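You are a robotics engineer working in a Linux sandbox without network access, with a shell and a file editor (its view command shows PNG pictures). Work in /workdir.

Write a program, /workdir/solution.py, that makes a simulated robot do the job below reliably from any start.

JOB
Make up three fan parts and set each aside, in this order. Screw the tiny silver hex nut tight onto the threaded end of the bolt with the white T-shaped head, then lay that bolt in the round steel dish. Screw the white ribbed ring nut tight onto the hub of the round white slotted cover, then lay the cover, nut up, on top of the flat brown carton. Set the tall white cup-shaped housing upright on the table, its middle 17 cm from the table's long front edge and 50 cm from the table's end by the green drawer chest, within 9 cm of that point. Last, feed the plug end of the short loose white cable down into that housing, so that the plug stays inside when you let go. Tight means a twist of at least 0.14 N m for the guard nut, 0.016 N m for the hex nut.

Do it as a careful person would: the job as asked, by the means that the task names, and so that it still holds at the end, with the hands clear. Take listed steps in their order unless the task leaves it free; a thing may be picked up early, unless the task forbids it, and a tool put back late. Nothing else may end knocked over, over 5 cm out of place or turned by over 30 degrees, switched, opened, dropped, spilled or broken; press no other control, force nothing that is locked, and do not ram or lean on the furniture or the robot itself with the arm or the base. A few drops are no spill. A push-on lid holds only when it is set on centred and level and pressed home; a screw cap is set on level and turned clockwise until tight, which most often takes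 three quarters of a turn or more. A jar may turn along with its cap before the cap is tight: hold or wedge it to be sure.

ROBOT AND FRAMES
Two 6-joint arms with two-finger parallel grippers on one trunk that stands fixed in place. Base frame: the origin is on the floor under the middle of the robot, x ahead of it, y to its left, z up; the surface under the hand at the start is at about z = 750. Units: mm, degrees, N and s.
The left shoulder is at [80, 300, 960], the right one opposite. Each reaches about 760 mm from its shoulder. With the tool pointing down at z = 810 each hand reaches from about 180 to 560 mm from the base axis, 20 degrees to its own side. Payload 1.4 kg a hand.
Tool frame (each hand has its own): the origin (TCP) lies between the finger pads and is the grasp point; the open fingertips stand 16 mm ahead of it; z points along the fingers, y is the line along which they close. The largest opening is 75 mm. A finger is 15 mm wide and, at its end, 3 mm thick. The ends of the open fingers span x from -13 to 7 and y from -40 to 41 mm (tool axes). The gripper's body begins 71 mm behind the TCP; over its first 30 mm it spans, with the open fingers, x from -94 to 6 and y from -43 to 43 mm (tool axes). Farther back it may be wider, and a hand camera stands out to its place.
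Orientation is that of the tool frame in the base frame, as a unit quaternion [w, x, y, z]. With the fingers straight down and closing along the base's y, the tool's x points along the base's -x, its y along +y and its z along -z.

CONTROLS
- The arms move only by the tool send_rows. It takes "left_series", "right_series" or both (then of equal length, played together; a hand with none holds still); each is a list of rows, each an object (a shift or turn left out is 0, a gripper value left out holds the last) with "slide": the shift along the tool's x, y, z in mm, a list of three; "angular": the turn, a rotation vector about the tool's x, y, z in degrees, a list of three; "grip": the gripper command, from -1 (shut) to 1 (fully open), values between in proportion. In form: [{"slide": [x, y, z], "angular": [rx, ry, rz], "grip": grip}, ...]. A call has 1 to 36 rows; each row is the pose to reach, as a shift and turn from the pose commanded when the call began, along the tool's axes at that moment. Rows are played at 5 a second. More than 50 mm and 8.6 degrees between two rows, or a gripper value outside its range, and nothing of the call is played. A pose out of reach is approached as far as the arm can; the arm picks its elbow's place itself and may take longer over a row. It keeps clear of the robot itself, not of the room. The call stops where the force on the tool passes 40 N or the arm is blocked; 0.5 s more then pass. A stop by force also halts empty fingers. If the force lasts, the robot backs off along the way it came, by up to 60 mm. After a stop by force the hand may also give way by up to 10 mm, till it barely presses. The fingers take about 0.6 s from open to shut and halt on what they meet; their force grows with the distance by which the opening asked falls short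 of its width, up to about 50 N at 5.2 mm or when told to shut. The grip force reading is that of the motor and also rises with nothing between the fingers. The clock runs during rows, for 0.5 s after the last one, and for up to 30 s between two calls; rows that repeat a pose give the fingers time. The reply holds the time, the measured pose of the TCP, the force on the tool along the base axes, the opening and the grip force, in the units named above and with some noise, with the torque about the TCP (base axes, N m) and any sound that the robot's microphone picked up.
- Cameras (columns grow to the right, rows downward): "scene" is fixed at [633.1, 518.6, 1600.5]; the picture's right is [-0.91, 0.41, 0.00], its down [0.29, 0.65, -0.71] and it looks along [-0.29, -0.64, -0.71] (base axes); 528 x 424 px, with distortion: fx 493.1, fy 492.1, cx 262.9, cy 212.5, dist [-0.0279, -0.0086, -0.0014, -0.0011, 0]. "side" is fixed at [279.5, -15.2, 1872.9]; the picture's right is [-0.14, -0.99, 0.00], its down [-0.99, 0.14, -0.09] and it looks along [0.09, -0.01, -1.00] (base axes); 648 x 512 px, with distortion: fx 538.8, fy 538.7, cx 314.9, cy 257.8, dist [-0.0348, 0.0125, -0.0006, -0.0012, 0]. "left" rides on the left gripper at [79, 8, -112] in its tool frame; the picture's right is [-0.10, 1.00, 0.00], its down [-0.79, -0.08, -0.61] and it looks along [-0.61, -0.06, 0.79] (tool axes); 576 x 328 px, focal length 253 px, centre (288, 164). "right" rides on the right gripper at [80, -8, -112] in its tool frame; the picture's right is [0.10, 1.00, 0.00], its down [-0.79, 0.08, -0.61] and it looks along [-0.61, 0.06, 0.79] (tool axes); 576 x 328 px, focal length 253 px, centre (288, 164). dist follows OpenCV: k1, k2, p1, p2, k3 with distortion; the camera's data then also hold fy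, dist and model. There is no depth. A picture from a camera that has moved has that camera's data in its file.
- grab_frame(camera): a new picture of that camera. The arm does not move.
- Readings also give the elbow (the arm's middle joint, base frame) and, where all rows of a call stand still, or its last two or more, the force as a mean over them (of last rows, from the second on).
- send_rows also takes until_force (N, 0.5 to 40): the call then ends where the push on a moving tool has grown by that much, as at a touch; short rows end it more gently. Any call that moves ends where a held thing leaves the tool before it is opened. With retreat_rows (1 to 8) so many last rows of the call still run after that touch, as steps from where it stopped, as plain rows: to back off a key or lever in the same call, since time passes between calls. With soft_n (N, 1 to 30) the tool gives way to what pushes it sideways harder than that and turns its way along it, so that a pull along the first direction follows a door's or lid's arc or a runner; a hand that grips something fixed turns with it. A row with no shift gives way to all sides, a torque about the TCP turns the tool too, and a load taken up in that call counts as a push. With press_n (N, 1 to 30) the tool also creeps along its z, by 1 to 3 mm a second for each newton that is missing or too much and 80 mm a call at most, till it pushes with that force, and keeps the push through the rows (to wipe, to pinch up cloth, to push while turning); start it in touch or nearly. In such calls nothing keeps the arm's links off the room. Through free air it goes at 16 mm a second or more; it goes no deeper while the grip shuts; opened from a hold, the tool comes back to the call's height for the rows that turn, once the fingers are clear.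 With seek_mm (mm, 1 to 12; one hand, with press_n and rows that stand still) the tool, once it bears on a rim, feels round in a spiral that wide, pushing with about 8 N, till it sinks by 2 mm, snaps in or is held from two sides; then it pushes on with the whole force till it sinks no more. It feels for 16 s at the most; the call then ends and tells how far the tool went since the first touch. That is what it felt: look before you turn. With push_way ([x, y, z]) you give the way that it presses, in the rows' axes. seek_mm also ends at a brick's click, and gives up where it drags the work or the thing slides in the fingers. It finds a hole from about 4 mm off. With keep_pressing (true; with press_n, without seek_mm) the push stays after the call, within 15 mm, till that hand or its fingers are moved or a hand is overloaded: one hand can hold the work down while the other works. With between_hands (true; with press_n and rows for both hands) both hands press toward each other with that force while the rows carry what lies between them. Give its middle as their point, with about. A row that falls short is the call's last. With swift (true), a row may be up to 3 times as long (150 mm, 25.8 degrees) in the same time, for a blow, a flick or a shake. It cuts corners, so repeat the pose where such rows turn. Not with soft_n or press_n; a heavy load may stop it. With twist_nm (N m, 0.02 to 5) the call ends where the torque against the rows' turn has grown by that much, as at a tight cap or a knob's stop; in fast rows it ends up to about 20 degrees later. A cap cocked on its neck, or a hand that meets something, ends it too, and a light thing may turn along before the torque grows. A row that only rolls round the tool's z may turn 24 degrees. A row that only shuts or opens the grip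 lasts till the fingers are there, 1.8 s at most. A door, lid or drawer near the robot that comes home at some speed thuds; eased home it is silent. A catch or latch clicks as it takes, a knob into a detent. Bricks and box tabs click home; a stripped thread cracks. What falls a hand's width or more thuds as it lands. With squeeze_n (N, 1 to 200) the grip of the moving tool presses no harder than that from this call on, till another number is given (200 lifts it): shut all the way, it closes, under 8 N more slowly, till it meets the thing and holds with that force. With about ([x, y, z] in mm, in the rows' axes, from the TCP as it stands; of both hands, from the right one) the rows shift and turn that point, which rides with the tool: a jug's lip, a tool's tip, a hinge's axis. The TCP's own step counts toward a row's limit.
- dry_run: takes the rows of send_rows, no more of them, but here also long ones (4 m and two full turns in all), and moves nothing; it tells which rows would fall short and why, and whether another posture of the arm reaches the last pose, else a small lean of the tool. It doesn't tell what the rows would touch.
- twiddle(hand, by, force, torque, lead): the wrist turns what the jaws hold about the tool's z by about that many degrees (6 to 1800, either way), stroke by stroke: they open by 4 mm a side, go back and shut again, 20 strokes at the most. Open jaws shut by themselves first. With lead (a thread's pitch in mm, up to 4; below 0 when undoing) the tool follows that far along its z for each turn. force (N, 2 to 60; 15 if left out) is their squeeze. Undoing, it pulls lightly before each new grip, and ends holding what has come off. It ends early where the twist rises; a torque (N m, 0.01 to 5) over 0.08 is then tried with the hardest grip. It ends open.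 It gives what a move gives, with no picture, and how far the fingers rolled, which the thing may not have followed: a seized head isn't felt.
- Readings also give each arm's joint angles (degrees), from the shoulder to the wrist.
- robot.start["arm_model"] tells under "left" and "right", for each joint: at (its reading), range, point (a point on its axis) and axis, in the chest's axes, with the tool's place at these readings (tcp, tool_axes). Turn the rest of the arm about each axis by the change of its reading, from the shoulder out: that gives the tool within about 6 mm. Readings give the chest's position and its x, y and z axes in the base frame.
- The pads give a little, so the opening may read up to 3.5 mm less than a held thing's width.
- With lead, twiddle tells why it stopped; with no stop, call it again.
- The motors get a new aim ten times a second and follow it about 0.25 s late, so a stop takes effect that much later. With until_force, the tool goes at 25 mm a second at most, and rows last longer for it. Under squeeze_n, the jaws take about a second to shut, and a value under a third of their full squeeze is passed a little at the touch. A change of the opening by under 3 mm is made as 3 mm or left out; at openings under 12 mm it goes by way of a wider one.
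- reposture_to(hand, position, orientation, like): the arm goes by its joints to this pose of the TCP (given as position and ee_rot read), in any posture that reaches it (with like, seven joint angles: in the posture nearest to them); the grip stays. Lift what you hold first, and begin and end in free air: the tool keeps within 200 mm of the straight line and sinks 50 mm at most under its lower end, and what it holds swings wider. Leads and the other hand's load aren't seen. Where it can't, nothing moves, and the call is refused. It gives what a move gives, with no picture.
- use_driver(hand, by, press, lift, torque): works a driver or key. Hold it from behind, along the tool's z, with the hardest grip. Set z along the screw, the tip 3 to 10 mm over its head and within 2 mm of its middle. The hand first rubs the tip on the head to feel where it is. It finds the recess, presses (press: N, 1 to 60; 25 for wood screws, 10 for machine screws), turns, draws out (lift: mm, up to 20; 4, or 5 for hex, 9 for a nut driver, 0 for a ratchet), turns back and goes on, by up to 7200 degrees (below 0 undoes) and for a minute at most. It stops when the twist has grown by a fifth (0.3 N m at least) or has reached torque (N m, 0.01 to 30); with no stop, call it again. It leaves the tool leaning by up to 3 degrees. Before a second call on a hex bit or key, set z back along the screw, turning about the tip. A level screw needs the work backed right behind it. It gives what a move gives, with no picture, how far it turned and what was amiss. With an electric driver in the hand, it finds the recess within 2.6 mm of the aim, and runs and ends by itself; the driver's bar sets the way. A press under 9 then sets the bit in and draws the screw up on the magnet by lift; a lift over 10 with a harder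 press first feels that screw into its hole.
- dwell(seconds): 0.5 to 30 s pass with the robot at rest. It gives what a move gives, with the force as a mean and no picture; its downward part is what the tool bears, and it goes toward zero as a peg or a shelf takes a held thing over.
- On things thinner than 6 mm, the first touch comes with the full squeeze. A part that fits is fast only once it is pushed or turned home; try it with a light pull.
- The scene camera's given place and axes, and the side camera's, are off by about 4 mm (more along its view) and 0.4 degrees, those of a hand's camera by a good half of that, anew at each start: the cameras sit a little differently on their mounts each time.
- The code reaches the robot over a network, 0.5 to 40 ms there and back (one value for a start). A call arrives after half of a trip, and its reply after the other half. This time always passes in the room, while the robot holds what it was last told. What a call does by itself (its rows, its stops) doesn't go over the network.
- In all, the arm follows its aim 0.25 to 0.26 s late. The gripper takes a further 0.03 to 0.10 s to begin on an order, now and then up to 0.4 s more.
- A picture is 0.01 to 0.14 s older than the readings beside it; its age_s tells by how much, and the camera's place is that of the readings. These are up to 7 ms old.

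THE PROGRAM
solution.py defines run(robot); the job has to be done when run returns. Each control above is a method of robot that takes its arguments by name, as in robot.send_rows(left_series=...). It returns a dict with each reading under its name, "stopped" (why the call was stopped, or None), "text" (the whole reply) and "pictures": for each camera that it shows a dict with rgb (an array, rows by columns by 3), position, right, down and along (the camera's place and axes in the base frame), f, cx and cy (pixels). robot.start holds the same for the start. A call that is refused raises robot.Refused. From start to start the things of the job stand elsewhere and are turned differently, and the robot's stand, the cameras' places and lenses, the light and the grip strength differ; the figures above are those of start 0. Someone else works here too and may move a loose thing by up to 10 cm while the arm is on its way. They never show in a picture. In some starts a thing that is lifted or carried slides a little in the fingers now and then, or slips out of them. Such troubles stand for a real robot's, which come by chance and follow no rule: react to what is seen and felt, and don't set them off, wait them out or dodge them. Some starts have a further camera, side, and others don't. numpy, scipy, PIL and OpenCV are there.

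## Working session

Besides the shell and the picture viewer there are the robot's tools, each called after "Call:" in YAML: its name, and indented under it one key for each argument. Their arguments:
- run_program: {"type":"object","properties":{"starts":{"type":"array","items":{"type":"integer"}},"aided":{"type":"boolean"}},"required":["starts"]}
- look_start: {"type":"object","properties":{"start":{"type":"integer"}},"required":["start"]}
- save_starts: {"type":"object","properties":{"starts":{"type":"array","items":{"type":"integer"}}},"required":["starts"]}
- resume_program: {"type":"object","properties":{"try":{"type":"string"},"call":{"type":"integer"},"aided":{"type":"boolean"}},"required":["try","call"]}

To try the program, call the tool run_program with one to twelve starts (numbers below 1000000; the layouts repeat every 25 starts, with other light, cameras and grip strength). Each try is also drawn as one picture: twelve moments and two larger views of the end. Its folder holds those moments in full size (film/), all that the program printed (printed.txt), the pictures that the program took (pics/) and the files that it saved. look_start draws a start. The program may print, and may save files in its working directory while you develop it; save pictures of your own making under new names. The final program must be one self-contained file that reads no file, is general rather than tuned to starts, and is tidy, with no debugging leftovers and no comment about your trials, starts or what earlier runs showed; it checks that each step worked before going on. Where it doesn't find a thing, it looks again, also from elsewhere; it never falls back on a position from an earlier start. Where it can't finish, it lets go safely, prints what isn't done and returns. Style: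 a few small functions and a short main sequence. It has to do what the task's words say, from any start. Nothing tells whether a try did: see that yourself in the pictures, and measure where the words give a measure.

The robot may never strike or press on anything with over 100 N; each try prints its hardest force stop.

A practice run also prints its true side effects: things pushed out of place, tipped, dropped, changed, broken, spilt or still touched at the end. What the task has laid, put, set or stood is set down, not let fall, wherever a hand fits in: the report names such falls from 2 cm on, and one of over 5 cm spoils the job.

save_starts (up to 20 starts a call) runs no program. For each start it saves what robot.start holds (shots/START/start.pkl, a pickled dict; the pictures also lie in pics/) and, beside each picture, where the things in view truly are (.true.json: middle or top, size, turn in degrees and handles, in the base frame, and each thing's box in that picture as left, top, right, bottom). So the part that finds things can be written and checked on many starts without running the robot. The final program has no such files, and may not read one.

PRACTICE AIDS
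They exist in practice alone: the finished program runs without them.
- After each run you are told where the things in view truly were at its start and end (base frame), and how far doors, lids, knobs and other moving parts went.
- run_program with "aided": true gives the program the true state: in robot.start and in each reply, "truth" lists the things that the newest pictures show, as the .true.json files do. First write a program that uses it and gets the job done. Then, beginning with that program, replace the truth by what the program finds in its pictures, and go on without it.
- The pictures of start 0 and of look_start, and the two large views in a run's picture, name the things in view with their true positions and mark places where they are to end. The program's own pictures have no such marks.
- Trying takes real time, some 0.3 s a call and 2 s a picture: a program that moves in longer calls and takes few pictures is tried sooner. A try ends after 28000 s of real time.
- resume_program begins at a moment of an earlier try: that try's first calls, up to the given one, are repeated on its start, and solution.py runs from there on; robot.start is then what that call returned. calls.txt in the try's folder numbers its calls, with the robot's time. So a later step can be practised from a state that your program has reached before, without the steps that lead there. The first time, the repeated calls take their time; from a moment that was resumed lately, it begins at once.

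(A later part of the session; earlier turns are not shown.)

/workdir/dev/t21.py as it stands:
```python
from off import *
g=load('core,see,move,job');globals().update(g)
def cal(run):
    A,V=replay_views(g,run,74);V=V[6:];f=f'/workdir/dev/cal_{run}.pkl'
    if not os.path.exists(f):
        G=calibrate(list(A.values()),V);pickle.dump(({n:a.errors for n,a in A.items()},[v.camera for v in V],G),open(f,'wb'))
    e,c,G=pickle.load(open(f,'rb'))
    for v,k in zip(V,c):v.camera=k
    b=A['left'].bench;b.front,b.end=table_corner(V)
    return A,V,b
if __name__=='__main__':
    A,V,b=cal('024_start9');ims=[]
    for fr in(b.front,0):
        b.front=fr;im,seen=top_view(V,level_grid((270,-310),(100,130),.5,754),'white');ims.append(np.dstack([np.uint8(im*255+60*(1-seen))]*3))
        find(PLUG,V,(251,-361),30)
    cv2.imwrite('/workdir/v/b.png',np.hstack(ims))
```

Call:
run_program:
  starts: [125,127,129,130,134,135,137,146]
  aided: true

```text
start 125: the program ran to its end; ended at 954 s after 449 calls; force stops 0; side effects: none; picture: runs/031_start125/film.png
truly, at the start (base frame, mm): wing bolt middle [310.0, 41.0, 755.0], turned 0.0 degrees; steel screw dish top [570.0, 0.0, 751.0], turned -90.0 degrees; front cover middle [343.0, -184.0, 765.0], turned -136.0 degrees; flat carton middle [350.0, 190.0, 775.0], turned 0.0 degrees; motor cowl middle [546.0, -222.0, 831.0], turned -150.0 degrees; table's front leaf top [310.0, -30.0, 750.0], turned -90.0 degrees; cable plug middle [387.0, -392.0, 753.0], turned 80.0 degrees; white cable middle [393.0, -294.0, 752.0]; insulating tape middle [490.0, 310.0, 759.0], turned -90.0 degrees; pliers middle [301.0, 362.0, 758.0], turned 0.0 degrees; paint brush middle [560.0, 405.0, 757.0], turned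 7.0 degrees; crank wheel middle [309.0, -532.0, 785.0], turned to 0.0 degrees (shut 0.0, open 360.0); hex nut middle [310.0, -70.0, 753.0], turned -90.0 degrees; guard nut middle [390.0, -50.0, 757.0], turned -90.0 degrees; fan motor middle [313.0, -573.0, 789.0], turned -90.0 degrees; fan propeller middle [714.0, 248.0, 776.0], turned -50.0 degrees
truly, at the end (base frame, mm): wing bolt middle [565.0, 2.0, 757.0], turned 59.0 degrees; steel screw dish top [570.0, 0.0, 751.0], turned -90.0 degrees; front cover middle [309.0, 190.0, 814.0], turned 134.0 degrees; flat carton middle [350.0, 190.0, 775.0], turned 0.0 degrees; motor cowl middle [364.0, -56.0, 831.0], turned -101.0 degrees; table's front leaf top [310.0, -30.0, 750.0], turned -90.0 degrees; cable plug middle [371.0, -63.0, 774.0], turned -145.0 degrees; crank wheel middle [309.0, -532.0, 785.0], turned to 0.0 degrees (shut 0.0, open 360.0); pliers middle [301.0, 362.0, 758.0], turned 0.0 degrees; fan motor middle [313.0, -573.0, 789.0], turned -90.0 degrees; white motor lead middle [280.0, -604.0, 762.0]; yellow motor lead middle [278.0, -603.0, 758.0]; red motor lead middle [288.0, -606.0, 758.0]; guard nut middle [312.0, 186.0, 827.0], turned -122.0 degrees; blue motor lead middle [280.0, -609.0, 754.0]; motor shaft middle [350.0, -684.0, 789.0], turned to -0.1 degrees (shut 0.0, open 360.0)
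truly, parts that move: crank wheel turns from 0 (shut) to 360 (open) degrees: 0 at the start, 0 to 0 on the way, 0 at the end; motor shaft turns from 0 (shut) to 360 (open) degrees: -0.1 at the start, -0.1 to -0.1 on the way, -0.1 at the end
The job is done.

start 127: the program ran to its end; ended at 1252 s after 519 calls; force stops 0; side effects: none; picture: runs/031_start127/film.png
truly, at the start (base frame, mm): wing bolt middle [360.0, 41.0, 755.0], turned 0.0 degrees; steel screw dish top [620.0, 0.0, 751.0], turned -90.0 degrees; front cover middle [346.0, -174.0, 765.0], turned -155.0 degrees; flat carton middle [400.0, 190.0, 775.0], turned 0.0 degrees; motor cowl middle [596.0, -222.0, 831.0], turned -150.0 degrees; table's front leaf top [360.0, -30.0, 750.0], turned -90.0 degrees; cable plug middle [455.0, -260.0, 753.0], turned 102.0 degrees; white cable middle [387.0, -238.0, 754.0]; pliers middle [351.0, 362.0, 758.0], turned 0.0 degrees; insulating tape middle [540.0, 310.0, 759.0], turned -90.0 degrees; crank wheel middle [359.0, -532.0, 785.0], turned to 0.0 degrees (shut 0.0, open 360.0); hex nut middle [360.0, -70.0, 753.0], turned -90.0 degrees; paint brush middle [610.0, 405.0, 757.0], turned 7.0 degrees; guard nut middle [440.0, -50.0, 757.0], turned -90.0 degrees; fan motor middle [363.0, -573.0, 789.0], turned -90.0 degrees; white motor lead middle [330.0, -604.0, 762.0]
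truly, at the end (base frame, mm): wing bolt middle [612.0, 3.0, 758.0], turned 52.0 degrees; steel screw dish top [620.0, 0.0, 751.0], turned -90.0 degrees; front cover middle [451.0, -49.0, 765.0], turned -48.0 degrees; flat carton middle [400.0, 190.0, 775.0], turned 0.0 degrees; motor cowl middle [596.0, -222.0, 831.0], turned -150.0 degrees; table's front leaf top [360.0, -30.0, 750.0], turned -90.0 degrees; cable plug middle [455.0, -260.0, 753.0], turned 102.0 degrees; crank wheel middle [359.0, -532.0, 785.0], turned to 0.0 degrees (shut 0.0, open 360.0); pliers middle [351.0, 362.0, 758.0], turned 0.0 degrees; fan motor middle [363.0, -573.0, 789.0], turned -90.0 degrees; white motor lead middle [330.0, -604.0, 762.0]; yellow motor lead middle [328.0, -603.0, 758.0]; blue motor lead middle [330.0, -609.0, 754.0]; white cable middle [387.0, -238.0, 754.0]; motor shaft middle [400.0, -684.0, 789.0], turned to -0.1 degrees (shut 0.0, open 360.0); insulating tape middle [540.0, 310.0, 759.0], turned -90.0 degrees
truly, parts that move: crank wheel turns from 0 (shut) to 360 (open) degrees: 0 at the start, 0 to 0 on the way, 0 at the end; motor shaft turns from 0 (shut) to 360 (open) degrees: -0.1 at the start, -0.1 to -0.1 on the way, -0.1 at the end
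fit_ring_nut: the ring nut did not catch
fit_ring_nut: the ring nut is not to be found
fit_ring_nut: the ring nut is not to be found
fit_ring_nut: the ring nut is not to be found
fit_ring_nut: the ring nut is not to be found
fit_ring_nut: the ring nut is not to be found
Not done: screw the ring nut onto the cover; lay the cover on the carton; stand the housing at its place; feed the plug into the housing

start 129: the program ran to its end; ended at 992 s after 452 calls; force stops 0; side effects: none; picture: runs/031_start129/film.png
truly, at the start (base frame, mm): wing bolt middle [310.0, 41.0, 755.0], turned 0.0 degrees; steel screw dish top [570.0, 0.0, 751.0], turned -90.0 degrees; front cover middle [351.0, -208.0, 765.0], turned 89.0 degrees; flat carton middle [350.0, 190.0, 775.0], turned 0.0 degrees; motor cowl middle [546.0, -222.0, 831.0], turned -150.0 degrees; table's front leaf top [310.0, -30.0, 750.0], turned -90.0 degrees; cable plug middle [335.0, -356.0, 753.0], turned 74.0 degrees; white cable middle [392.0, -280.0, 752.0]; insulating tape middle [490.0, 310.0, 759.0], turned -90.0 degrees; pliers middle [301.0, 362.0, 758.0], turned 0.0 degrees; paint brush middle [560.0, 405.0, 757.0], turned 7.0 degrees; crank wheel middle [309.0, -532.0, 785.0], turned to 0.0 degrees (shut 0.0, open 360.0); hex nut middle [310.0, -70.0, 753.0], turned -90.0 degrees; guard nut middle [390.0, -50.0, 757.0], turned -90.0 degrees; fan motor middle [313.0, -573.0, 789.0], turned -90.0 degrees; swing knob middle [617.0, -489.0, 758.0], turned -113.0 degrees
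truly, at the end (base frame, mm): wing bolt middle [561.0, 4.0, 758.0], turned 59.0 degrees; steel screw dish top [570.0, 0.0, 751.0], turned -90.0 degrees; front cover middle [287.0, 190.0, 813.0], turned 29.0 degrees; flat carton middle [350.0, 190.0, 775.0], turned 0.0 degrees; motor cowl middle [358.0, -53.0, 831.0], turned -147.0 degrees; table's front leaf top [310.0, -30.0, 750.0], turned -90.0 degrees; cable plug middle [379.0, -76.0, 765.0], turned 123.0 degrees; crank wheel middle [309.0, -532.0, 785.0], turned to 0.0 degrees (shut 0.0, open 360.0); pliers middle [301.0, 362.0, 758.0], turned 0.0 degrees; fan motor middle [313.0, -573.0, 789.0], turned -90.0 degrees; white motor lead middle [280.0, -604.0, 762.0]; yellow motor lead middle [278.0, -603.0, 758.0]; guard nut middle [283.0, 187.0, 827.0], turned -114.0 degrees; red motor lead middle [288.0, -606.0, 758.0]; blue motor lead middle [280.0, -609.0, 754.0]; motor shaft middle [350.0, -684.0, 789.0], turned to -0.1 degrees (shut 0.0, open 360.0)
truly, parts that move: crank wheel turns from 0 (shut) to 360 (open) degrees: 0 at the start, 0 to 0 on the way, 0 at the end; motor shaft turns from 0 (shut) to 360 (open) degrees: -0.1 at the start, -0.1 to -0.1 on the way, -0.1 at the end
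The job is done.

start 130: the program ran to its end; ended at 1072 s after 483 calls; force stops 0; side effects: none; picture: runs/031_start130/film.png
truly, at the start (base frame, mm): wing bolt middle [360.0, 91.0, 755.0], turned 0.0 degrees; steel screw dish top [620.0, 50.0, 751.0], turned -90.0 degrees; front cover middle [401.0, -139.0, 765.0], turned -110.0 degrees; flat carton middle [400.0, 240.0, 775.0], turned 0.0 degrees; motor cowl middle [596.0, -172.0, 831.0], turned -150.0 degrees; table's front leaf top [360.0, 20.0, 750.0], turned -90.0 degrees; cable plug middle [279.0, -165.0, 753.0], turned 116.0 degrees; pliers middle [351.0, 412.0, 758.0], turned 0.0 degrees; insulating tape middle [540.0, 360.0, 759.0], turned -90.0 degrees; crank wheel middle [359.0, -482.0, 785.0], turned to 0.0 degrees (shut 0.0, open 360.0); fan motor middle [363.0, -523.0, 789.0], turned -90.0 degrees; white motor lead middle [330.0, -554.0, 762.0]; yellow motor lead middle [328.0, -553.0, 758.0]; red motor lead middle [338.0, -556.0, 758.0]; blue motor lead middle [330.0, -559.0, 754.0]; paint brush middle [610.0, 455.0, 757.0], turned 7.0 degrees
truly, at the end (base frame, mm): wing bolt middle [612.0, 51.0, 758.0], turned 66.0 degrees; steel screw dish top [620.0, 50.0, 751.0], turned -90.0 degrees; front cover middle [392.0, 233.0, 814.0], turned -115.0 degrees; flat carton middle [400.0, 240.0, 775.0], turned 0.0 degrees; motor cowl middle [411.0, -10.0, 831.0], turned -128.0 degrees; table's front leaf top [360.0, 20.0, 750.0], turned -90.0 degrees; cable plug middle [418.0, 17.0, 774.0], turned 18.0 degrees; crank wheel middle [359.0, -482.0, 785.0], turned to 0.0 degrees (shut 0.0, open 360.0); pliers middle [351.0, 412.0, 758.0], turned 0.0 degrees;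 white motor lead middle [330.0, -554.0, 762.0]; yellow motor lead middle [328.0, -553.0, 758.0]; fan motor middle [363.0, -523.0, 789.0], turned -90.0 degrees; red motor lead middle [338.0, -556.0, 758.0]; blue motor lead middle [330.0, -559.0, 754.0]; guard nut middle [394.0, 237.0, 827.0], turned 172.0 degrees; insulating tape middle [540.0, 360.0, 759.0], turned -90.0 degrees
truly, parts that move: crank wheel turns from 0 (shut) to 360 (open) degrees: 0 at the start, 0 to 0 on the way, 0 at the end; motor shaft turns from 0 (shut) to 360 (open) degrees: -0.1 at the start, -0.1 to -0.1 on the way, -0.1 at the end
The job is done.

start 134: the program ran to its end; ended at 1097 s after 484 calls; force stops 0; side effects: none; picture: runs/031_start134/film.png
truly, at the start (base frame, mm): wing bolt middle [360.0, 91.0, 755.0], turned 0.0 degrees; steel screw dish top [620.0, 50.0, 751.0], turned -90.0 degrees; front cover middle [410.0, -181.0, 765.0], turned -1.0 degrees; flat carton middle [400.0, 240.0, 775.0], turned 0.0 degrees; motor cowl middle [596.0, -172.0, 831.0], turned -150.0 degrees; table's front leaf top [360.0, 20.0, 750.0], turned -90.0 degrees; cable plug middle [248.0, -369.0, 753.0], turned 72.0 degrees; pliers middle [351.0, 412.0, 758.0], turned 0.0 degrees; white cable middle [268.0, -273.0, 752.0]; insulating tape middle [540.0, 360.0, 759.0], turned -90.0 degrees; crank wheel middle [359.0, -482.0, 785.0], turned to 0.0 degrees (shut 0.0, open 360.0); fan motor middle [363.0, -523.0, 789.0], turned -90.0 degrees; white motor lead middle [330.0, -554.0, 762.0]; yellow motor lead middle [328.0, -553.0, 758.0]; paint brush middle [610.0, 455.0, 757.0], turned 7.0 degrees; hex nut middle [360.0, -20.0, 753.0], turned -90.0 degrees
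truly, at the end (base frame, mm): wing bolt middle [615.0, 51.0, 758.0], turned 68.0 degrees; steel screw dish top [620.0, 50.0, 751.0], turned -90.0 degrees; front cover middle [401.0, 236.0, 813.0], turned -1.0 degrees; flat carton middle [400.0, 240.0, 775.0], turned 0.0 degrees; motor cowl middle [410.0, -9.0, 831.0], turned -129.0 degrees; table's front leaf top [360.0, 20.0, 750.0], turned -90.0 degrees; cable plug middle [416.0, -19.0, 771.0], turned -158.0 degrees; crank wheel middle [359.0, -482.0, 785.0], turned to 0.0 degrees (shut 0.0, open 360.0); pliers middle [351.0, 412.0, 758.0], turned 0.0 degrees; white motor lead middle [330.0, -554.0, 762.0]; yellow motor lead middle [328.0, -553.0, 758.0]; fan motor middle [363.0, -523.0, 789.0], turned -90.0 degrees; blue motor lead middle [330.0, -559.0, 754.0]; guard nut middle [396.0, 237.0, 826.0], turned -92.0 degrees; motor shaft middle [400.0, -634.0, 789.0], turned to -0.1 degrees (shut 0.0, open 360.0); insulating tape middle [540.0, 360.0, 759.0], turned -90.0 degrees
truly, parts that move: crank wheel turns from 0 (shut) to 360 (open) degrees: 0 at the start, 0 to 0 on the way, 0 at the end; motor shaft turns from 0 (shut) to 360 (open) degrees: -0.1 at the start, -0.1 to -0.1 on the way, -0.1 at the end
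fit_ring_nut: the ring nut did not catch
The job is done.

start 135: the program ran to its end; ended at 930 s after 430 calls; force stops 0; side effects: none; picture: runs/031_start135/film.png
truly, at the start (base frame, mm): wing bolt middle [360.0, 41.0, 755.0], turned 0.0 degrees; steel screw dish top [620.0, 0.0, 751.0], turned -90.0 degrees; front cover middle [313.0, -215.0, 765.0], turned -103.0 degrees; flat carton middle [400.0, 190.0, 775.0], turned 0.0 degrees; motor cowl middle [596.0, -222.0, 831.0], turned -150.0 degrees; table's front leaf top [360.0, -30.0, 750.0], turned -90.0 degrees; cable plug middle [444.0, -388.0, 753.0], turned 104.0 degrees; white cable middle [410.0, -296.0, 752.0]; pliers middle [351.0, 362.0, 758.0], turned 0.0 degrees; insulating tape middle [540.0, 310.0, 759.0], turned -90.0 degrees; crank wheel middle [359.0, -532.0, 785.0], turned to 0.0 degrees (shut 0.0, open 360.0); hex nut middle [360.0, -70.0, 753.0], turned -90.0 degrees; paint brush middle [610.0, 405.0, 757.0], turned 7.0 degrees; guard nut middle [440.0, -50.0, 757.0], turned -90.0 degrees; fan motor middle [363.0, -573.0, 789.0], turned -90.0 degrees; white motor lead middle [330.0, -604.0, 762.0]
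truly, at the end (base frame, mm): wing bolt middle [614.0, 3.0, 758.0], turned 64.0 degrees; steel screw dish top [620.0, 0.0, 751.0], turned -90.0 degrees; front cover middle [383.0, 186.0, 813.0], turned 168.0 degrees; flat carton middle [400.0, 190.0, 775.0], turned 0.0 degrees; motor cowl middle [408.0, -56.0, 831.0], turned -146.0 degrees; table's front leaf top [360.0, -30.0, 750.0], turned -90.0 degrees; cable plug middle [414.0, -66.0, 770.0], turned -164.0 degrees; pliers middle [351.0, 362.0, 758.0], turned 0.0 degrees; crank wheel middle [359.0, -532.0, 785.0], turned to 0.0 degrees (shut 0.0, open 360.0); white motor lead middle [330.0, -604.0, 762.0]; fan motor middle [363.0, -573.0, 789.0], turned -90.0 degrees; yellow motor lead middle [328.0, -603.0, 758.0]; red motor lead middle [338.0, -606.0, 758.0]; blue motor lead middle [330.0, -609.0, 754.0]; guard nut middle [388.0, 185.0, 826.0], turned -101.0 degrees; motor shaft middle [400.0, -684.0, 789.0], turned to -0.1 degrees (shut 0.0, open 360.0)
truly, parts that move: crank wheel turns from 0 (shut) to 360 (open) degrees: 0 at the start, 0 to 0 on the way, 0 at the end; motor shaft turns from 0 (shut) to 360 (open) degrees: -0.1 at the start, -0.1 to -0.1 on the way, -0.1 at the end
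The job is done.

start 137: the program ran to its end; ended at 1187 s after 531 calls; force stops 0; side effects: none; picture: runs/031_start137/film.png
truly, at the start (base frame, mm): wing bolt middle [410.0, -9.0, 755.0], turned 0.0 degrees; steel screw dish top [670.0, -50.0, 751.0], turned -90.0 degrees; front cover middle [482.0, -225.0, 765.0], turned 180.0 degrees; flat carton middle [450.0, 140.0, 775.0], turned 0.0 degrees; motor cowl middle [646.0, -272.0, 831.0], turned -150.0 degrees; table's front leaf top [410.0, -80.0, 750.0], turned -90.0 degrees; cable plug middle [385.0, -491.0, 753.0], turned 108.0 degrees; pliers middle [401.0, 312.0, 758.0], turned 0.0 degrees; white cable middle [344.0, -402.0, 752.0]; hex nut middle [410.0, -120.0, 753.0], turned -90.0 degrees; insulating tape middle [590.0, 260.0, 759.0], turned -90.0 degrees; guard nut middle [490.0, -100.0, 757.0], turned -90.0 degrees; crank wheel middle [409.0, -582.0, 785.0], turned to 0.0 degrees (shut 0.0, open 360.0); paint brush middle [660.0, 355.0, 757.0], turned 7.0 degrees; fan motor middle [413.0, -623.0, 789.0], turned -90.0 degrees; yellow motor lead middle [378.0, -653.0, 758.0]
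truly, at the end (base frame, mm): wing bolt middle [401.0, 7.0, 756.0], turned 49.0 degrees; steel screw dish top [670.0, -50.0, 751.0], turned -90.0 degrees; front cover middle [482.0, -225.0, 765.0], turned 180.0 degrees; flat carton middle [448.0, 145.0, 775.0], turned -2.0 degrees; motor cowl middle [646.0, -272.0, 831.0], turned -150.0 degrees; table's front leaf top [410.0, -80.0, 750.0], turned -90.0 degrees; cable plug middle [385.0, -491.0, 753.0], turned 108.0 degrees; white cable middle [344.0, -402.0, 752.0]; pliers middle [401.0, 312.0, 758.0], turned 0.0 degrees; crank wheel middle [409.0, -582.0, 785.0], turned to 0.0 degrees (shut 0.0, open 360.0); white motor lead middle [380.0, -654.0, 762.0]; yellow motor lead middle [378.0, -653.0, 758.0]; fan motor middle [413.0, -623.0, 789.0], turned -90.0 degrees; motor shaft middle [450.0, -734.0, 789.0], turned to -0.1 degrees (shut 0.0, open 360.0); insulating tape middle [590.0, 260.0, 759.0], turned -90.0 degrees
truly, parts that move: crank wheel turns from 0 (shut) to 360 (open) degrees: 0 at the start, 0 to 0 on the way, 0 at the end; motor shaft turns from 0 (shut) to 360 (open) degrees: -0.1 at the start, -0.1 to -0.1 on the way, -0.1 at the end
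lay_bolt_in_dish: the dish does not keep its place
lay_bolt_in_dish: the dish does not keep its place
lay_bolt_in_dish: the dish does not keep its place
lay_bolt_in_dish: the dish does not keep its place
lay_bolt_in_dish: the dish does not keep its place
lay_bolt_in_dish: the dish does not keep its place
Not done: lay the bolt in the dish; screw the ring nut onto the cover; lay the cover on the carton; stand the housing at its place; feed the plug into the housing

start 146: the program ran to its end; ended at 1154 s after 523 calls; force stops 0; side effects: none; picture: runs/031_start146/film.png
truly, at the start (base frame, mm): wing bolt middle [410.0, 41.0, 755.0], turned 0.0 degrees; steel screw dish top [670.0, 0.0, 751.0], turned -90.0 degrees; front cover middle [479.0, -155.0, 765.0], turned 179.0 degrees; flat carton middle [450.0, 190.0, 775.0], turned 0.0 degrees; motor cowl middle [646.0, -222.0, 831.0], turned -150.0 degrees; table's front leaf top [410.0, -30.0, 750.0], turned -90.0 degrees; cable plug middle [395.0, -384.0, 753.0], turned -94.0 degrees; pliers middle [401.0, 362.0, 758.0], turned 0.0 degrees; white cable middle [399.0, -482.0, 752.0]; insulating tape middle [590.0, 310.0, 759.0], turned -90.0 degrees; crank wheel middle [409.0, -532.0, 785.0], turned to 0.0 degrees (shut 0.0, open 360.0); hex nut middle [410.0, -70.0, 753.0], turned -90.0 degrees; guard nut middle [490.0, -50.0, 757.0], turned -90.0 degrees; fan motor middle [413.0, -573.0, 789.0], turned -90.0 degrees; paint brush middle [660.0, 405.0, 757.0], turned 7.0 degrees; swing knob middle [717.0, -489.0, 758.0], turned -113.0 degrees
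truly, at the end (base frame, mm): wing bolt middle [671.0, -3.0, 758.0], turned 67.0 degrees; steel screw dish top [670.0, 0.0, 751.0], turned -90.0 degrees; front cover middle [419.0, 172.0, 815.0], turned 98.0 degrees; flat carton middle [496.0, 168.0, 775.0], turned 0.0 degrees; motor cowl middle [451.0, -57.0, 831.0], turned -149.0 degrees; table's front leaf top [410.0, -30.0, 750.0], turned -90.0 degrees; cable plug middle [456.0, -29.0, 773.0], turned 0.0 degrees; pliers middle [401.0, 362.0, 758.0], turned 0.0 degrees; crank wheel middle [409.0, -532.0, 785.0], turned to 0.0 degrees (shut 0.0, open 360.0); white motor lead middle [380.0, -604.0, 762.0]; yellow motor lead middle [378.0, -603.0, 758.0]; blue motor lead middle [380.0, -608.0, 754.0]; fan motor middle [413.0, -573.0, 789.0], turned -90.0 degrees; guard nut middle [420.0, 167.0, 828.0], turned -174.0 degrees; insulating tape middle [590.0, 310.0, 759.0], turned -90.0 degrees
truly, parts that move: crank wheel turns from 0 (shut) to 360 (open) degrees: 0 at the start, 0 to 0 on the way, 0 at the end; motor shaft turns from 0 (shut) to 360 (open) degrees: -0.1 at the start, -0.1 to -0.1 on the way, -0.1 at the end
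fit_ring_nut: stopped in row 6 (right hand): the held thing left the tool; the commanded pose is now the measured one
lay_cover_on_carton: stopped in row 7 (right hand): the held thing left the tool; the commanded pose is now the measured one
The job is done.
```

```bash
cd /workdir/runs; grep -v "located\|^\[[0-9]* [0-9]*s\]     " 031_start127/out.txt | sed -n '/done/,$p' | cut -c1-220 | head -60
```

```text
[233 565s] done ([320.0, -129.0, 885.0], -12.0, 11) ([319.0, -126.0, 868.0], 31.0, 11)
[236 576s] dish [612.98  -0.73 768.  ] 0 0.84
[238 581s] set down bolt [-1.42  2.35 -0.98  0.03  0.66  0.12] [-1.2  0.2  1.8]
[242 586s] dish [611.92   0.22 768.  ] 0 0.69
[242 586s] contrast 1.5375383377075198
[245 595s] housing [ 592.66 -217.14  898.  ] 218.5 0.64
[247 599s] cover [ 345.62 -170.25  762.  ] 0 0.86
[249 603s] ring nut [431.75 -50.74 763.5 ] -3.0 0.8
[253 612s] landed [-2.44 -1.9  -2.05]
[254 614s] holding ring nut 45.0
[256 616s] ring nut's hole [434.13 -47.96 763.5 ] 0 0.79
[258 620s] cover [ 347.77 -174.11  762.  ] 0 0.75
[259 624s] above [-0.68  0.73 -7.48] [-0.1  0.9 -0.5] 0.01 ([348.0, -171.0, 795.0], -39.0, 3) ([346.0, -174.0, 765.0], -155.0, 0)
[260 628s] on [-4.53  0.5   0.84] [-1.8  0.3  4.2] -0.01 ([352.0, -169.0, 788.0], -39.0, 3) ([347.0, -174.0, 765.0], -155.0, 0)
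[262 634s] turned [-2.33  4.37  6.48] [1.4 0.  6.4] 0.12 ([353.0, -172.0, 783.0], 142.0, 0) ([348.0, -174.0, 765.0], -156.0, 0)
[266 638s] lifted [  5.11   3.12 -15.  ] [ 0.8  1.6 -3.1] 0.01 ([347.0, -176.0, 803.0], 141.0, 1) ([342.0, -178.0, 785.0], -157.0, 1)
[266 638s] cover [ 346.67 -169.49  762.  ] 0 0.57
[266 638s] cover [ 342.49 -167.51  762.  ] 0 0.6
[267 639s] TROUBLE fit_ring_nut the ring nut did not catch
[272 651s] set down ring nut [ -3.48  -2.02 -23.57  -0.65   0.66   0.34] [ 1.9  1.7 10.9]
[278 666s] housing [ 592.52 -217.43  898.  ] 217.0 0.63
[280 670s] cover [452.09 -63.3  762.  ] 0 0.79
[282 674s] ring nut [446.03  19.69 763.5 ] 5.5 0.11
[284 677s] ring nut [327.34  26.66 763.5 ] 10.0 0.05
[286 681s] ring nut [ 332.16 -147.59  763.5 ] 5.5 0.06
[288 686s] ring nut [ 307.44 -120.38  763.5 ] 31.0 0.12
[307 731s] ring nut [654.38  16.84 763.5 ] 28.5 0.53
[326 772s] ring nut [658.64  -4.95 763.5 ] 31.5 0.46
[326 772s] TROUBLE fit_ring_nut the ring nut is not to be found
[333 786s] housing [ 592.56 -217.54  898.  ] 217.0 0.64
[335 790s] cover [441.85 -44.21 762.  ] 0 0.88
[354 838s] ring nut [654.51  16.97 763.5 ] 25.5 0.52
[373 881s] ring nut [658.43  -5.61 763.5 ] 24.5 0.45
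[373 881s] TROUBLE fit_ring_nut the ring nut is not to be found
[380 894s] housing [ 592.26 -217.49  898.  ] 218.5 0.63
[382 899s] cover [441.81 -44.03 762.  ] 0 0.88
[401 950s] ring nut [654.67  16.77 763.5 ] 33.0 0.52
[420 997s] ring nut [658.45  -5.05 763.5 ] 28.5 0.46
[420 997s] TROUBLE fit_ring_nut the ring nut is not to be found
[427 1010s] housing [ 592.85 -217.23  898.  ] 203.0 0.63
[429 1016s] cover [441.54 -44.04 762.  ] 0 0.88
[448 1071s] ring nut [654.69  16.93 763.5 ] 30.0 0.51
[467 1119s] ring nut [658.74  -5.06 763.5 ] 4.0 0.45
[467 1119s] TROUBLE fit_ring_nut the ring nut is not to be found
[474 1132s] housing [ 592.49 -217.25  898.  ] 203.0 0.65
[476 1138s] cover [441.64 -44.02 762.  ] 0 0.87
[495 1193s] ring nut [654.37  16.9  763.5 ] 30.0 0.52
[514 1243s] ring nut [658.67  -5.56 763.5 ] 30.0 0.45
[514 1243s] TROUBLE fit_ring_nut the ring nut is not to be found
```

```bash
cd /workdir/runs; grep -v "located\|^\[[0-9]* [0-9]*s\]     " 031_start137/out.txt | sed -n '/done/,$p' | cut -c1-200 | head -50; head -20 031_start137/out.txt
```

```text
[229 563s] done ([367.0, -133.0, 894.0], -11.0, 18) ([364.0, -129.0, 878.0], 34.0, 18)
[232 573s] dish [664.69 -54.39 768.  ] 0 0.44
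[234 575s] dish [658.48 -54.64 768.  ] 0 0.86
[236 578s] dish [656.56 -53.48 768.  ] 0 0.46
[238 581s] dish [658.6  -54.36 768.  ] 0 0.86
[240 584s] dish [655.82 -53.99 768.  ] 0 0.44
[242 586s] dish [658.28 -54.5  768.  ] 0 0.86
[244 589s] dish [655.19 -53.26 768.  ] 0 0.46
[246 592s] dish [658.6  -54.55 768.  ] 0 0.86
[248 595s] dish [655.41 -53.31 768.  ] 0 0.45
[250 597s] dish [658.54 -54.52 768.  ] 0 0.86
[252 600s] dish [655.18 -54.31 768.  ] 0 0.45
[254 603s] dish [658.65 -54.37 768.  ] 0 0.86
[254 603s] TROUBLE lay_bolt_in_dish the dish does not keep its place
[260 617s] set down bolt [-2.94  1.13 -1.67  0.87  0.53 -0.08] [ 1.7 -0.2  1.9]
[265 628s] dish [557.5   51.48 768.  ] 0 0.19
[267 635s] dish [658.78 -54.4  768.  ] 0 0.83
[269 638s] dish [636.53 -63.9  768.  ] 0 0.34
[271 642s] dish [660.09 -47.99 768.  ] 0 0.5
[274 653s] bolt [404.86   5.16 761.  ] 318.5 0.95
[279 666s] landed [-0.45  0.13 -1.02]
[280 668s] holding bolt 31.8
[283 673s] dish [658.37 -51.79 768.  ] 0 0.44
[285 676s] dish [658.33 -54.24 768.  ] 0 0.86
[287 679s] dish [653.82 -57.82 768.  ] 0 0.44
[289 682s] dish [658.44 -54.33 768.  ] 0 0.86
[291 685s] dish [653.99 -58.08 768.  ] 0 0.49
[293 688s] dish [658.48 -54.25 768.  ] 0 0.86
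[295 691s] dish [654.2  -57.75 768.  ] 0 0.47
[297 694s] dish [658.41 -54.4  768.  ] 0 0.86
[299 697s] dish [656.2  -53.83 768.  ] 0 0.4
[301 699s] dish [658.14 -54.35 768.  ] 0 0.86
[303 703s] dish [653.72 -57.88 768.  ] 0 0.49
[305 705s] dish [658.61 -54.29 768.  ] 0 0.85
[305 705s] TROUBLE lay_bolt_in_dish the dish does not keep its place
[311 719s] set down bolt [-2.28  0.95  0.37  0.84  0.7  -0.24] [-1.3  1.1  1.7]
[316 730s] dish [560.12  50.14 768.  ] 0 0.17
[318 737s] dish [658.33 -54.61 768.  ] 0 0.85
[320 741s] dish [638.22 -63.52 768.  ] 0 0.37
[322 745s] dish [658.68 -47.41 768.  ] 0 0.52
[325 756s] bolt [410.69   5.64 761.  ] 320.0 0.95
[329 765s] landed [-0.82 -0.12 -1.95]
[330 767s] holding bolt 31.8
[333 773s] dish [657.42 -51.41 768.  ] 0 0.44
[335 776s] dish [658.53 -54.66 768.  ] 0 0.85
[337 779s] dish [656.7  -53.47 768.  ] 0 0.43
[339 782s] dish [658.68 -54.48 768.  ] 0 0.86
[341 785s] dish [655.69 -53.3  768.  ] 0 0.42
[343 788s] dish [658.66 -54.41 768.  ] 0 0.85
[345 791s] dish [654.96 -53.4  768.  ] 0 0.4
[74 140s] edges 279.0 387.0
[74 140s] carton [427.59 135.07 800.  ] 0.0 0.93
[74 140s] housing [ 636.45 -269.94  898.  ] 207.0 0.63
[74 140s] cover [ 476.28 -226.4   762.  ] 0 0.92
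[74 140s] dish [658.7  -53.19 768.  ] 0 0.91
[74 140s] ring nut [ 479.85 -102.49  763.5 ] 0.0 0.84
[74 140s] bolt [400.98   3.34 761.  ] 265.5 0.94
[74 140s] hex nut [ 401.65 -122.    754.7 ] 57.5 0.97
[74 140s] line 41 [ 382.07 -499.84  753.  ] [ 323.43 -322.    753.  ] 11.8 [4.96 4.99]
[76 171s] located 108 [-2.46  2.57  1.4   0.13 -0.08  0.27]
[76 171s] bolt [401.72   2.81 761.  ] 270.0 0.96
[80 181s] landed [-1.09  0.28 -1.62]
[81 182s] holding bolt 31.9
[85 195s] located 99 [-1.72 -1.89  0.43 -0.16  0.11 -0.21]
[85 195s] hex nut [ 401.56 -122.19  754.7 ] -3.0 0.93
[89 204s] landed [-0.31 -0.12 -2.87]
[90 205s] holding hex nut 9.7
[92 212s] station [ 349. -120.  870.] 80
[102 236s] shank [ 3.52  0.47 -0.58] 26.7297398529657 [-0.96  0.58  0.42] [array([1.77, 1.88]), array([-0.39,  1.49]), array([-0.22, -2.01]), array([ 1.15, -0.29])]
[102 236s] hex nut's face [ 401.18 -121.08  755.  ] 0 0.37
```

```bash
cd /workdir/dev; cat pics.py | head -30; cat t31.py; python3 pics.py 031_start137:232,234 cols=2 zoom=1.5
```

```text
"pics.py run:call[,call..] ... [crop=x0,y0,x1,y1] [zoom=2] [cols=3] [g=0.7]  -> v/a.png ; negative numbers count pictures from the end; a-b ranges"
from off import *
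import cv2,numpy as np
o=dict(a.split('=') for a in sys.argv[1:] if '=' in a);ims=[];lab=[]
for a in sys.argv[1:]:
    if '=' in a: continue
    run,sel=a.split(':');start,calls=pickle.load(open(f'/workdir/runs/{run}/rec.pkl','rb'))
    P=[(i+1,k['camera'],d['pictures'][k['camera']]['rgb']) for i,(n,k,d) in enumerate(calls) if n=='grab_frame']
    if 'cam' in o:P=[p for p in P if p[1] in o['cam']]
    S=[]
    for t in sel.split(','):
        if t[0]=='-':S+=P[int(t):]
        elif '-' in t:lo,hi=map(int,t.split('-'));S+=[p for p in P if lo<=p[0]<=hi]
        else:S+=[p for p in P if p[0]==int(t)]
    for i,c,im in S:
        im=np.asarray(im,np.uint8)[:,:,::-1]
        if 'crop' in o:x0,y0,x1,y1=map(int,o['crop'].split(','));im=im[y0:y1,x0:x1]
        z=float(o.get('zoom',1));im=cv2.resize(im,None,fx=z,fy=z,interpolation=cv2.INTER_CUBIC if z>1 else cv2.INTER_AREA)
        ims.append(np.uint8(255*(im/255)**float(o.get('g',1))));lab.append(f'{run[9:]}:{i}{c[0]}')
cv2.imwrite('/workdir/v/a.png',mont(ims,min(len(ims),int(o.get('cols',3))),lab))
from t21 import *
def bench(run):
    A,V,b0=cal(run);e,c,G=pickle.load(open(f'cal_{run}.pkl','rb'))
    b=Bench.__new__(Bench);b.robot=b0.robot;b.places={};b.front,b.end=b0.front,b0.end;b.cable=np.zeros((0,3));b.clutter=covered_points(V,b.front);b.robot.dry_run=lambda **k:{"text":""};b.grain=G;b.arms=b.left,b.right=A['left'],A['right'];b.hex_turned=b.ring_turned=None
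    for a in b.arms:a.bench=b;a.errors=e[a.name];a.fixes=[(v.angles,v.camera) for v in V if v.arm is a]
    for k in SEARCH_ORDER:b.notice(k,V,*WORK_AREA)
    return b,V
def view_at(b,run,call,locate=True):
    st,calls=pickle.load(open(f'/workdir/runs/{run}/rec.pkl','rb'))
    d=[c[2] for c in calls[:call] if 'time' in c[2]][-1]
    for a in b.arms:a.note(d)
    b.robot.grab_frame=lambda camera:calls[call-1][2];a=getattr(b,calls[call-1][1]['camera'])
    return located_view(a) if locate else View(a)
if __name__=='__main__':
    b,V=bench('028_start111');print(V[-1].truth['steel screw dish'])
    b,V=bench('028_start122');v=view_at(b,'028_start122',76);p=b.places[BOLT][:3,3]
    for L in('white','shade'):find(BOLT._replace(layer=L),[v],p,10)
    b.notice(BOLT,[v],p)
    grid=level_grid(p[:2],60,.3,761);cv2.imwrite('/workdir/v/a.png',np.uint8(np.hstack([top_view([v],grid,'white')[0]*255,np.exp(top_view([v],grid,'shade')[0]).clip(0,255)])))
```

View /workdir/v/a.png

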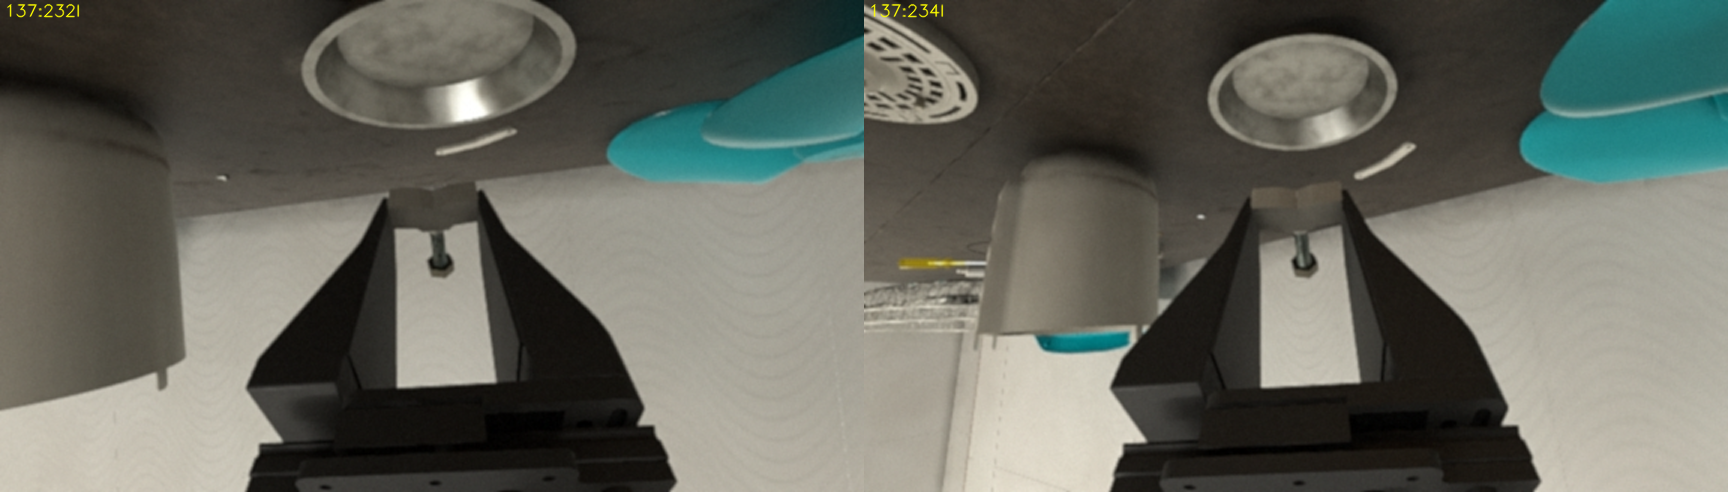

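```bash
cd /workdir/dev; python3 pics.py 031_start127:264,266,280 031_start125:250-275 cols=3 zoom=1; grep -h "lifted\|turned\| on \|above" ../runs/03[01]_*/out.txt | cut -c1-200 | grep -A0 "lifted"; grep -h -A2 "lifted" ../runs/03[01]_*/out.txt | grep "cover \[" | paste - - | cut -c1-150
```

```text
[280 667s] lifted [  4.59   2.54 -15.77] [-0.7  0.6 -3.2] 0.06 ([352.0, -89.0, 803.0], 116.0, 2) ([351.0, -84.0, 785.0], 102.0, 2)
--
[308 698s] lifted [  3.7    2.93 -13.77] [ 1.3 -0.1 -2.5] 0.02 ([477.0, -280.0, 801.0], 154.0, 2) ([481.0, -281.0, 783.0], -10.0, 2)
--
[286 622s] lifted [  5.2    2.87 -17.33] [ 0.5  0.8 -3.1] 0.03 ([328.0, -244.0, 806.0], 164.0, 2) ([324.0, -248.0, 787.0], -134.0, 2)
--
[266 617s] lifted [  3.17   2.13 -16.42] [ 0.6 -0.4 -2.9] -0.02 ([355.0, -193.0, 804.0], -169.0, 1) ([354.0, -198.0, 786.0], -100.0, 1)
--
[290 669s] lifted [  3.76   1.09 -14.56] [ 0.9  0.5 -3.1] 0.02 ([405.0, -141.0, 802.0], -121.0, 2) ([408.0, -130.0, 765.0], 92.0, 0)
--
[364 830s] lifted [  4.55   3.79 -12.69] [ 0.2 -0.3 -3.2] 0.02 ([403.0, -143.0, 800.0], 125.0, 1) ([403.0, -138.0, 782.0], 88.0, 1)
--
[284 654s] lifted [  5.36   0.78 -14.87] [ 0.5  0.9 -2.8] 0.05 ([381.0, -143.0, 803.0], 178.0, 1) ([382.0, -149.0, 785.0], -72.0, 1)
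--
[284 622s] lifted [  3.74   1.83 -18.04] [ 0.7  1.  -3. ] 0.0 ([295.0, -130.0, 806.0], 158.0, 2) ([290.0, -130.0, 789.0], 171.0, 2)
--
[287 654s] lifted [  5.64   0.75 -15.42] [-0.3 -0.5 -2.4] 0.0 ([341.0, -185.0, 803.0], 148.0, 0) ([337.0, -188.0, 786.0], -138.0, 0)
--
[266 638s] lifted [  5.11   3.12 -15.  ] [ 0.8  1.6 -3.1] 0.01 ([347.0, -176.0, 803.0], 141.0, 1) ([342.0, -178.0, 785.0], -157.0, 1)
--
[272 640s] lifted [  3.75   1.53 -16.23] [ 1.6  0.1 -2.3] 0.03 ([346.0, -215.0, 805.0], 134.0, 0) ([347.0, -210.0, 787.0], 87.0, 0)
--
[305 716s] lifted [  3.57  -0.48 -14.17] [-0.6 -0.5 -3.3] 0.04 ([404.0, -133.0, 802.0], 106.0, 1) ([402.0, -138.0, 784.0], -116.0, 1)
--
[270 653s] lifted [  1.98  -0.2  -14.34] [ 0.4  0.  -1.4] 0.03 ([400.0, -184.0, 801.0], -171.0, 1) ([410.0, -181.0, 765.0], -1.0, 0)
--
[306 737s] lifted [  2.26   0.59 -14.5 ] [ 0.6 -0.1 -3.1] 0.01 ([399.0, -181.0, 802.0], -171.0, 1) ([403.0, -181.0, 783.0], -2.0, 1)
--
[273 639s] lifted [  3.16   0.01 -19.44] [ 0.4  0.1 -3. ] 0.04 ([308.0, -213.0, 808.0], 170.0, 1) ([307.0, -218.0, 791.0], -105.0, 1)
--
[322 749s] lifted [  4.97   0.96 -13.26] [-0.1 -0.2 -2.5] 0.03 ([438.0, -170.0, 801.0], 100.0, 1) ([433.0, -170.0, 784.0], 180.0, 1)
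[280 667s] cover [337.29 -80.51 762.  ] 0 0.54	[280 667s] cover [334.64 -83.32 762.  ] 0 0.54
[308 698s] cover [ 473.44 -271.65  762.  ] 0 0.55	[308 698s] cover [ 472.84 -271.84  762.  ] 0 0.54
[286 622s] cover [ 316.94 -235.59  762.  ] 0 0.6	[286 622s] cover [ 316.87 -235.8   762.  ] 0 0.6
[266 617s] cover [ 358.94 -179.76  762.  ] 0 0.6	[266 617s] cover [ 358.89 -180.13  762.  ] 0 0.6
[290 669s] cover [ 423.45 -126.57  762.  ] 0 0.7	[290 669s] cover [ 439.58 -118.81  762.  ] 0 0.74
[364 830s] cover [ 429.41 -134.43  762.  ] 0 0.59	[364 830s] cover [ 429.57 -134.6   762.  ] 0 0.59
[284 654s] cover [ 372.93 -134.39  762.  ] 0 0.59	[284 654s] cover [ 371.19 -135.01  762.  ] 0 0.58
[284 622s] cover [ 304.55 -126.89  762.  ] 0 0.57	[284 622s] cover [ 304.81 -127.06  762.  ] 0 0.59
[287 654s] cover [ 321.39 -181.93  762.  ] 0 0.61	[287 654s] cover [ 321.4  -182.33  762.  ] 0 0.6
[266 638s] cover [ 346.67 -169.49  762.  ] 0 0.57	[266 638s] cover [ 342.49 -167.51  762.  ] 0 0.6
[272 640s] cover [ 343.28 -212.74  762.  ] 0 0.6	[272 640s] cover [ 343.31 -213.24  762.  ] 0 0.61
[305 716s] cover [ 399.38 -122.11  762.  ] 0 0.58	[305 716s] cover [ 399.16 -122.56  762.  ] 0 0.59
[270 653s] cover [ 403.42 -170.66  762.  ] 0 0.64	[270 653s] cover [ 418.05 -166.54  762.  ] 0 0.65
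[306 737s] cover [ 407.01 -173.63  762.  ] 0 0.59	[306 737s] cover [ 407.09 -173.83  762.  ] 0 0.6
[273 639s] cover [ 311.19 -206.97  762.  ] 0 0.6	[273 639s] cover [ 310.18 -207.74  762.  ] 0 0.57
[322 749s] cover [ 437.8  -165.32  762.  ] 0 0.61	[322 749s] cover [ 437.46 -165.39  762.  ] 0 0.62
```

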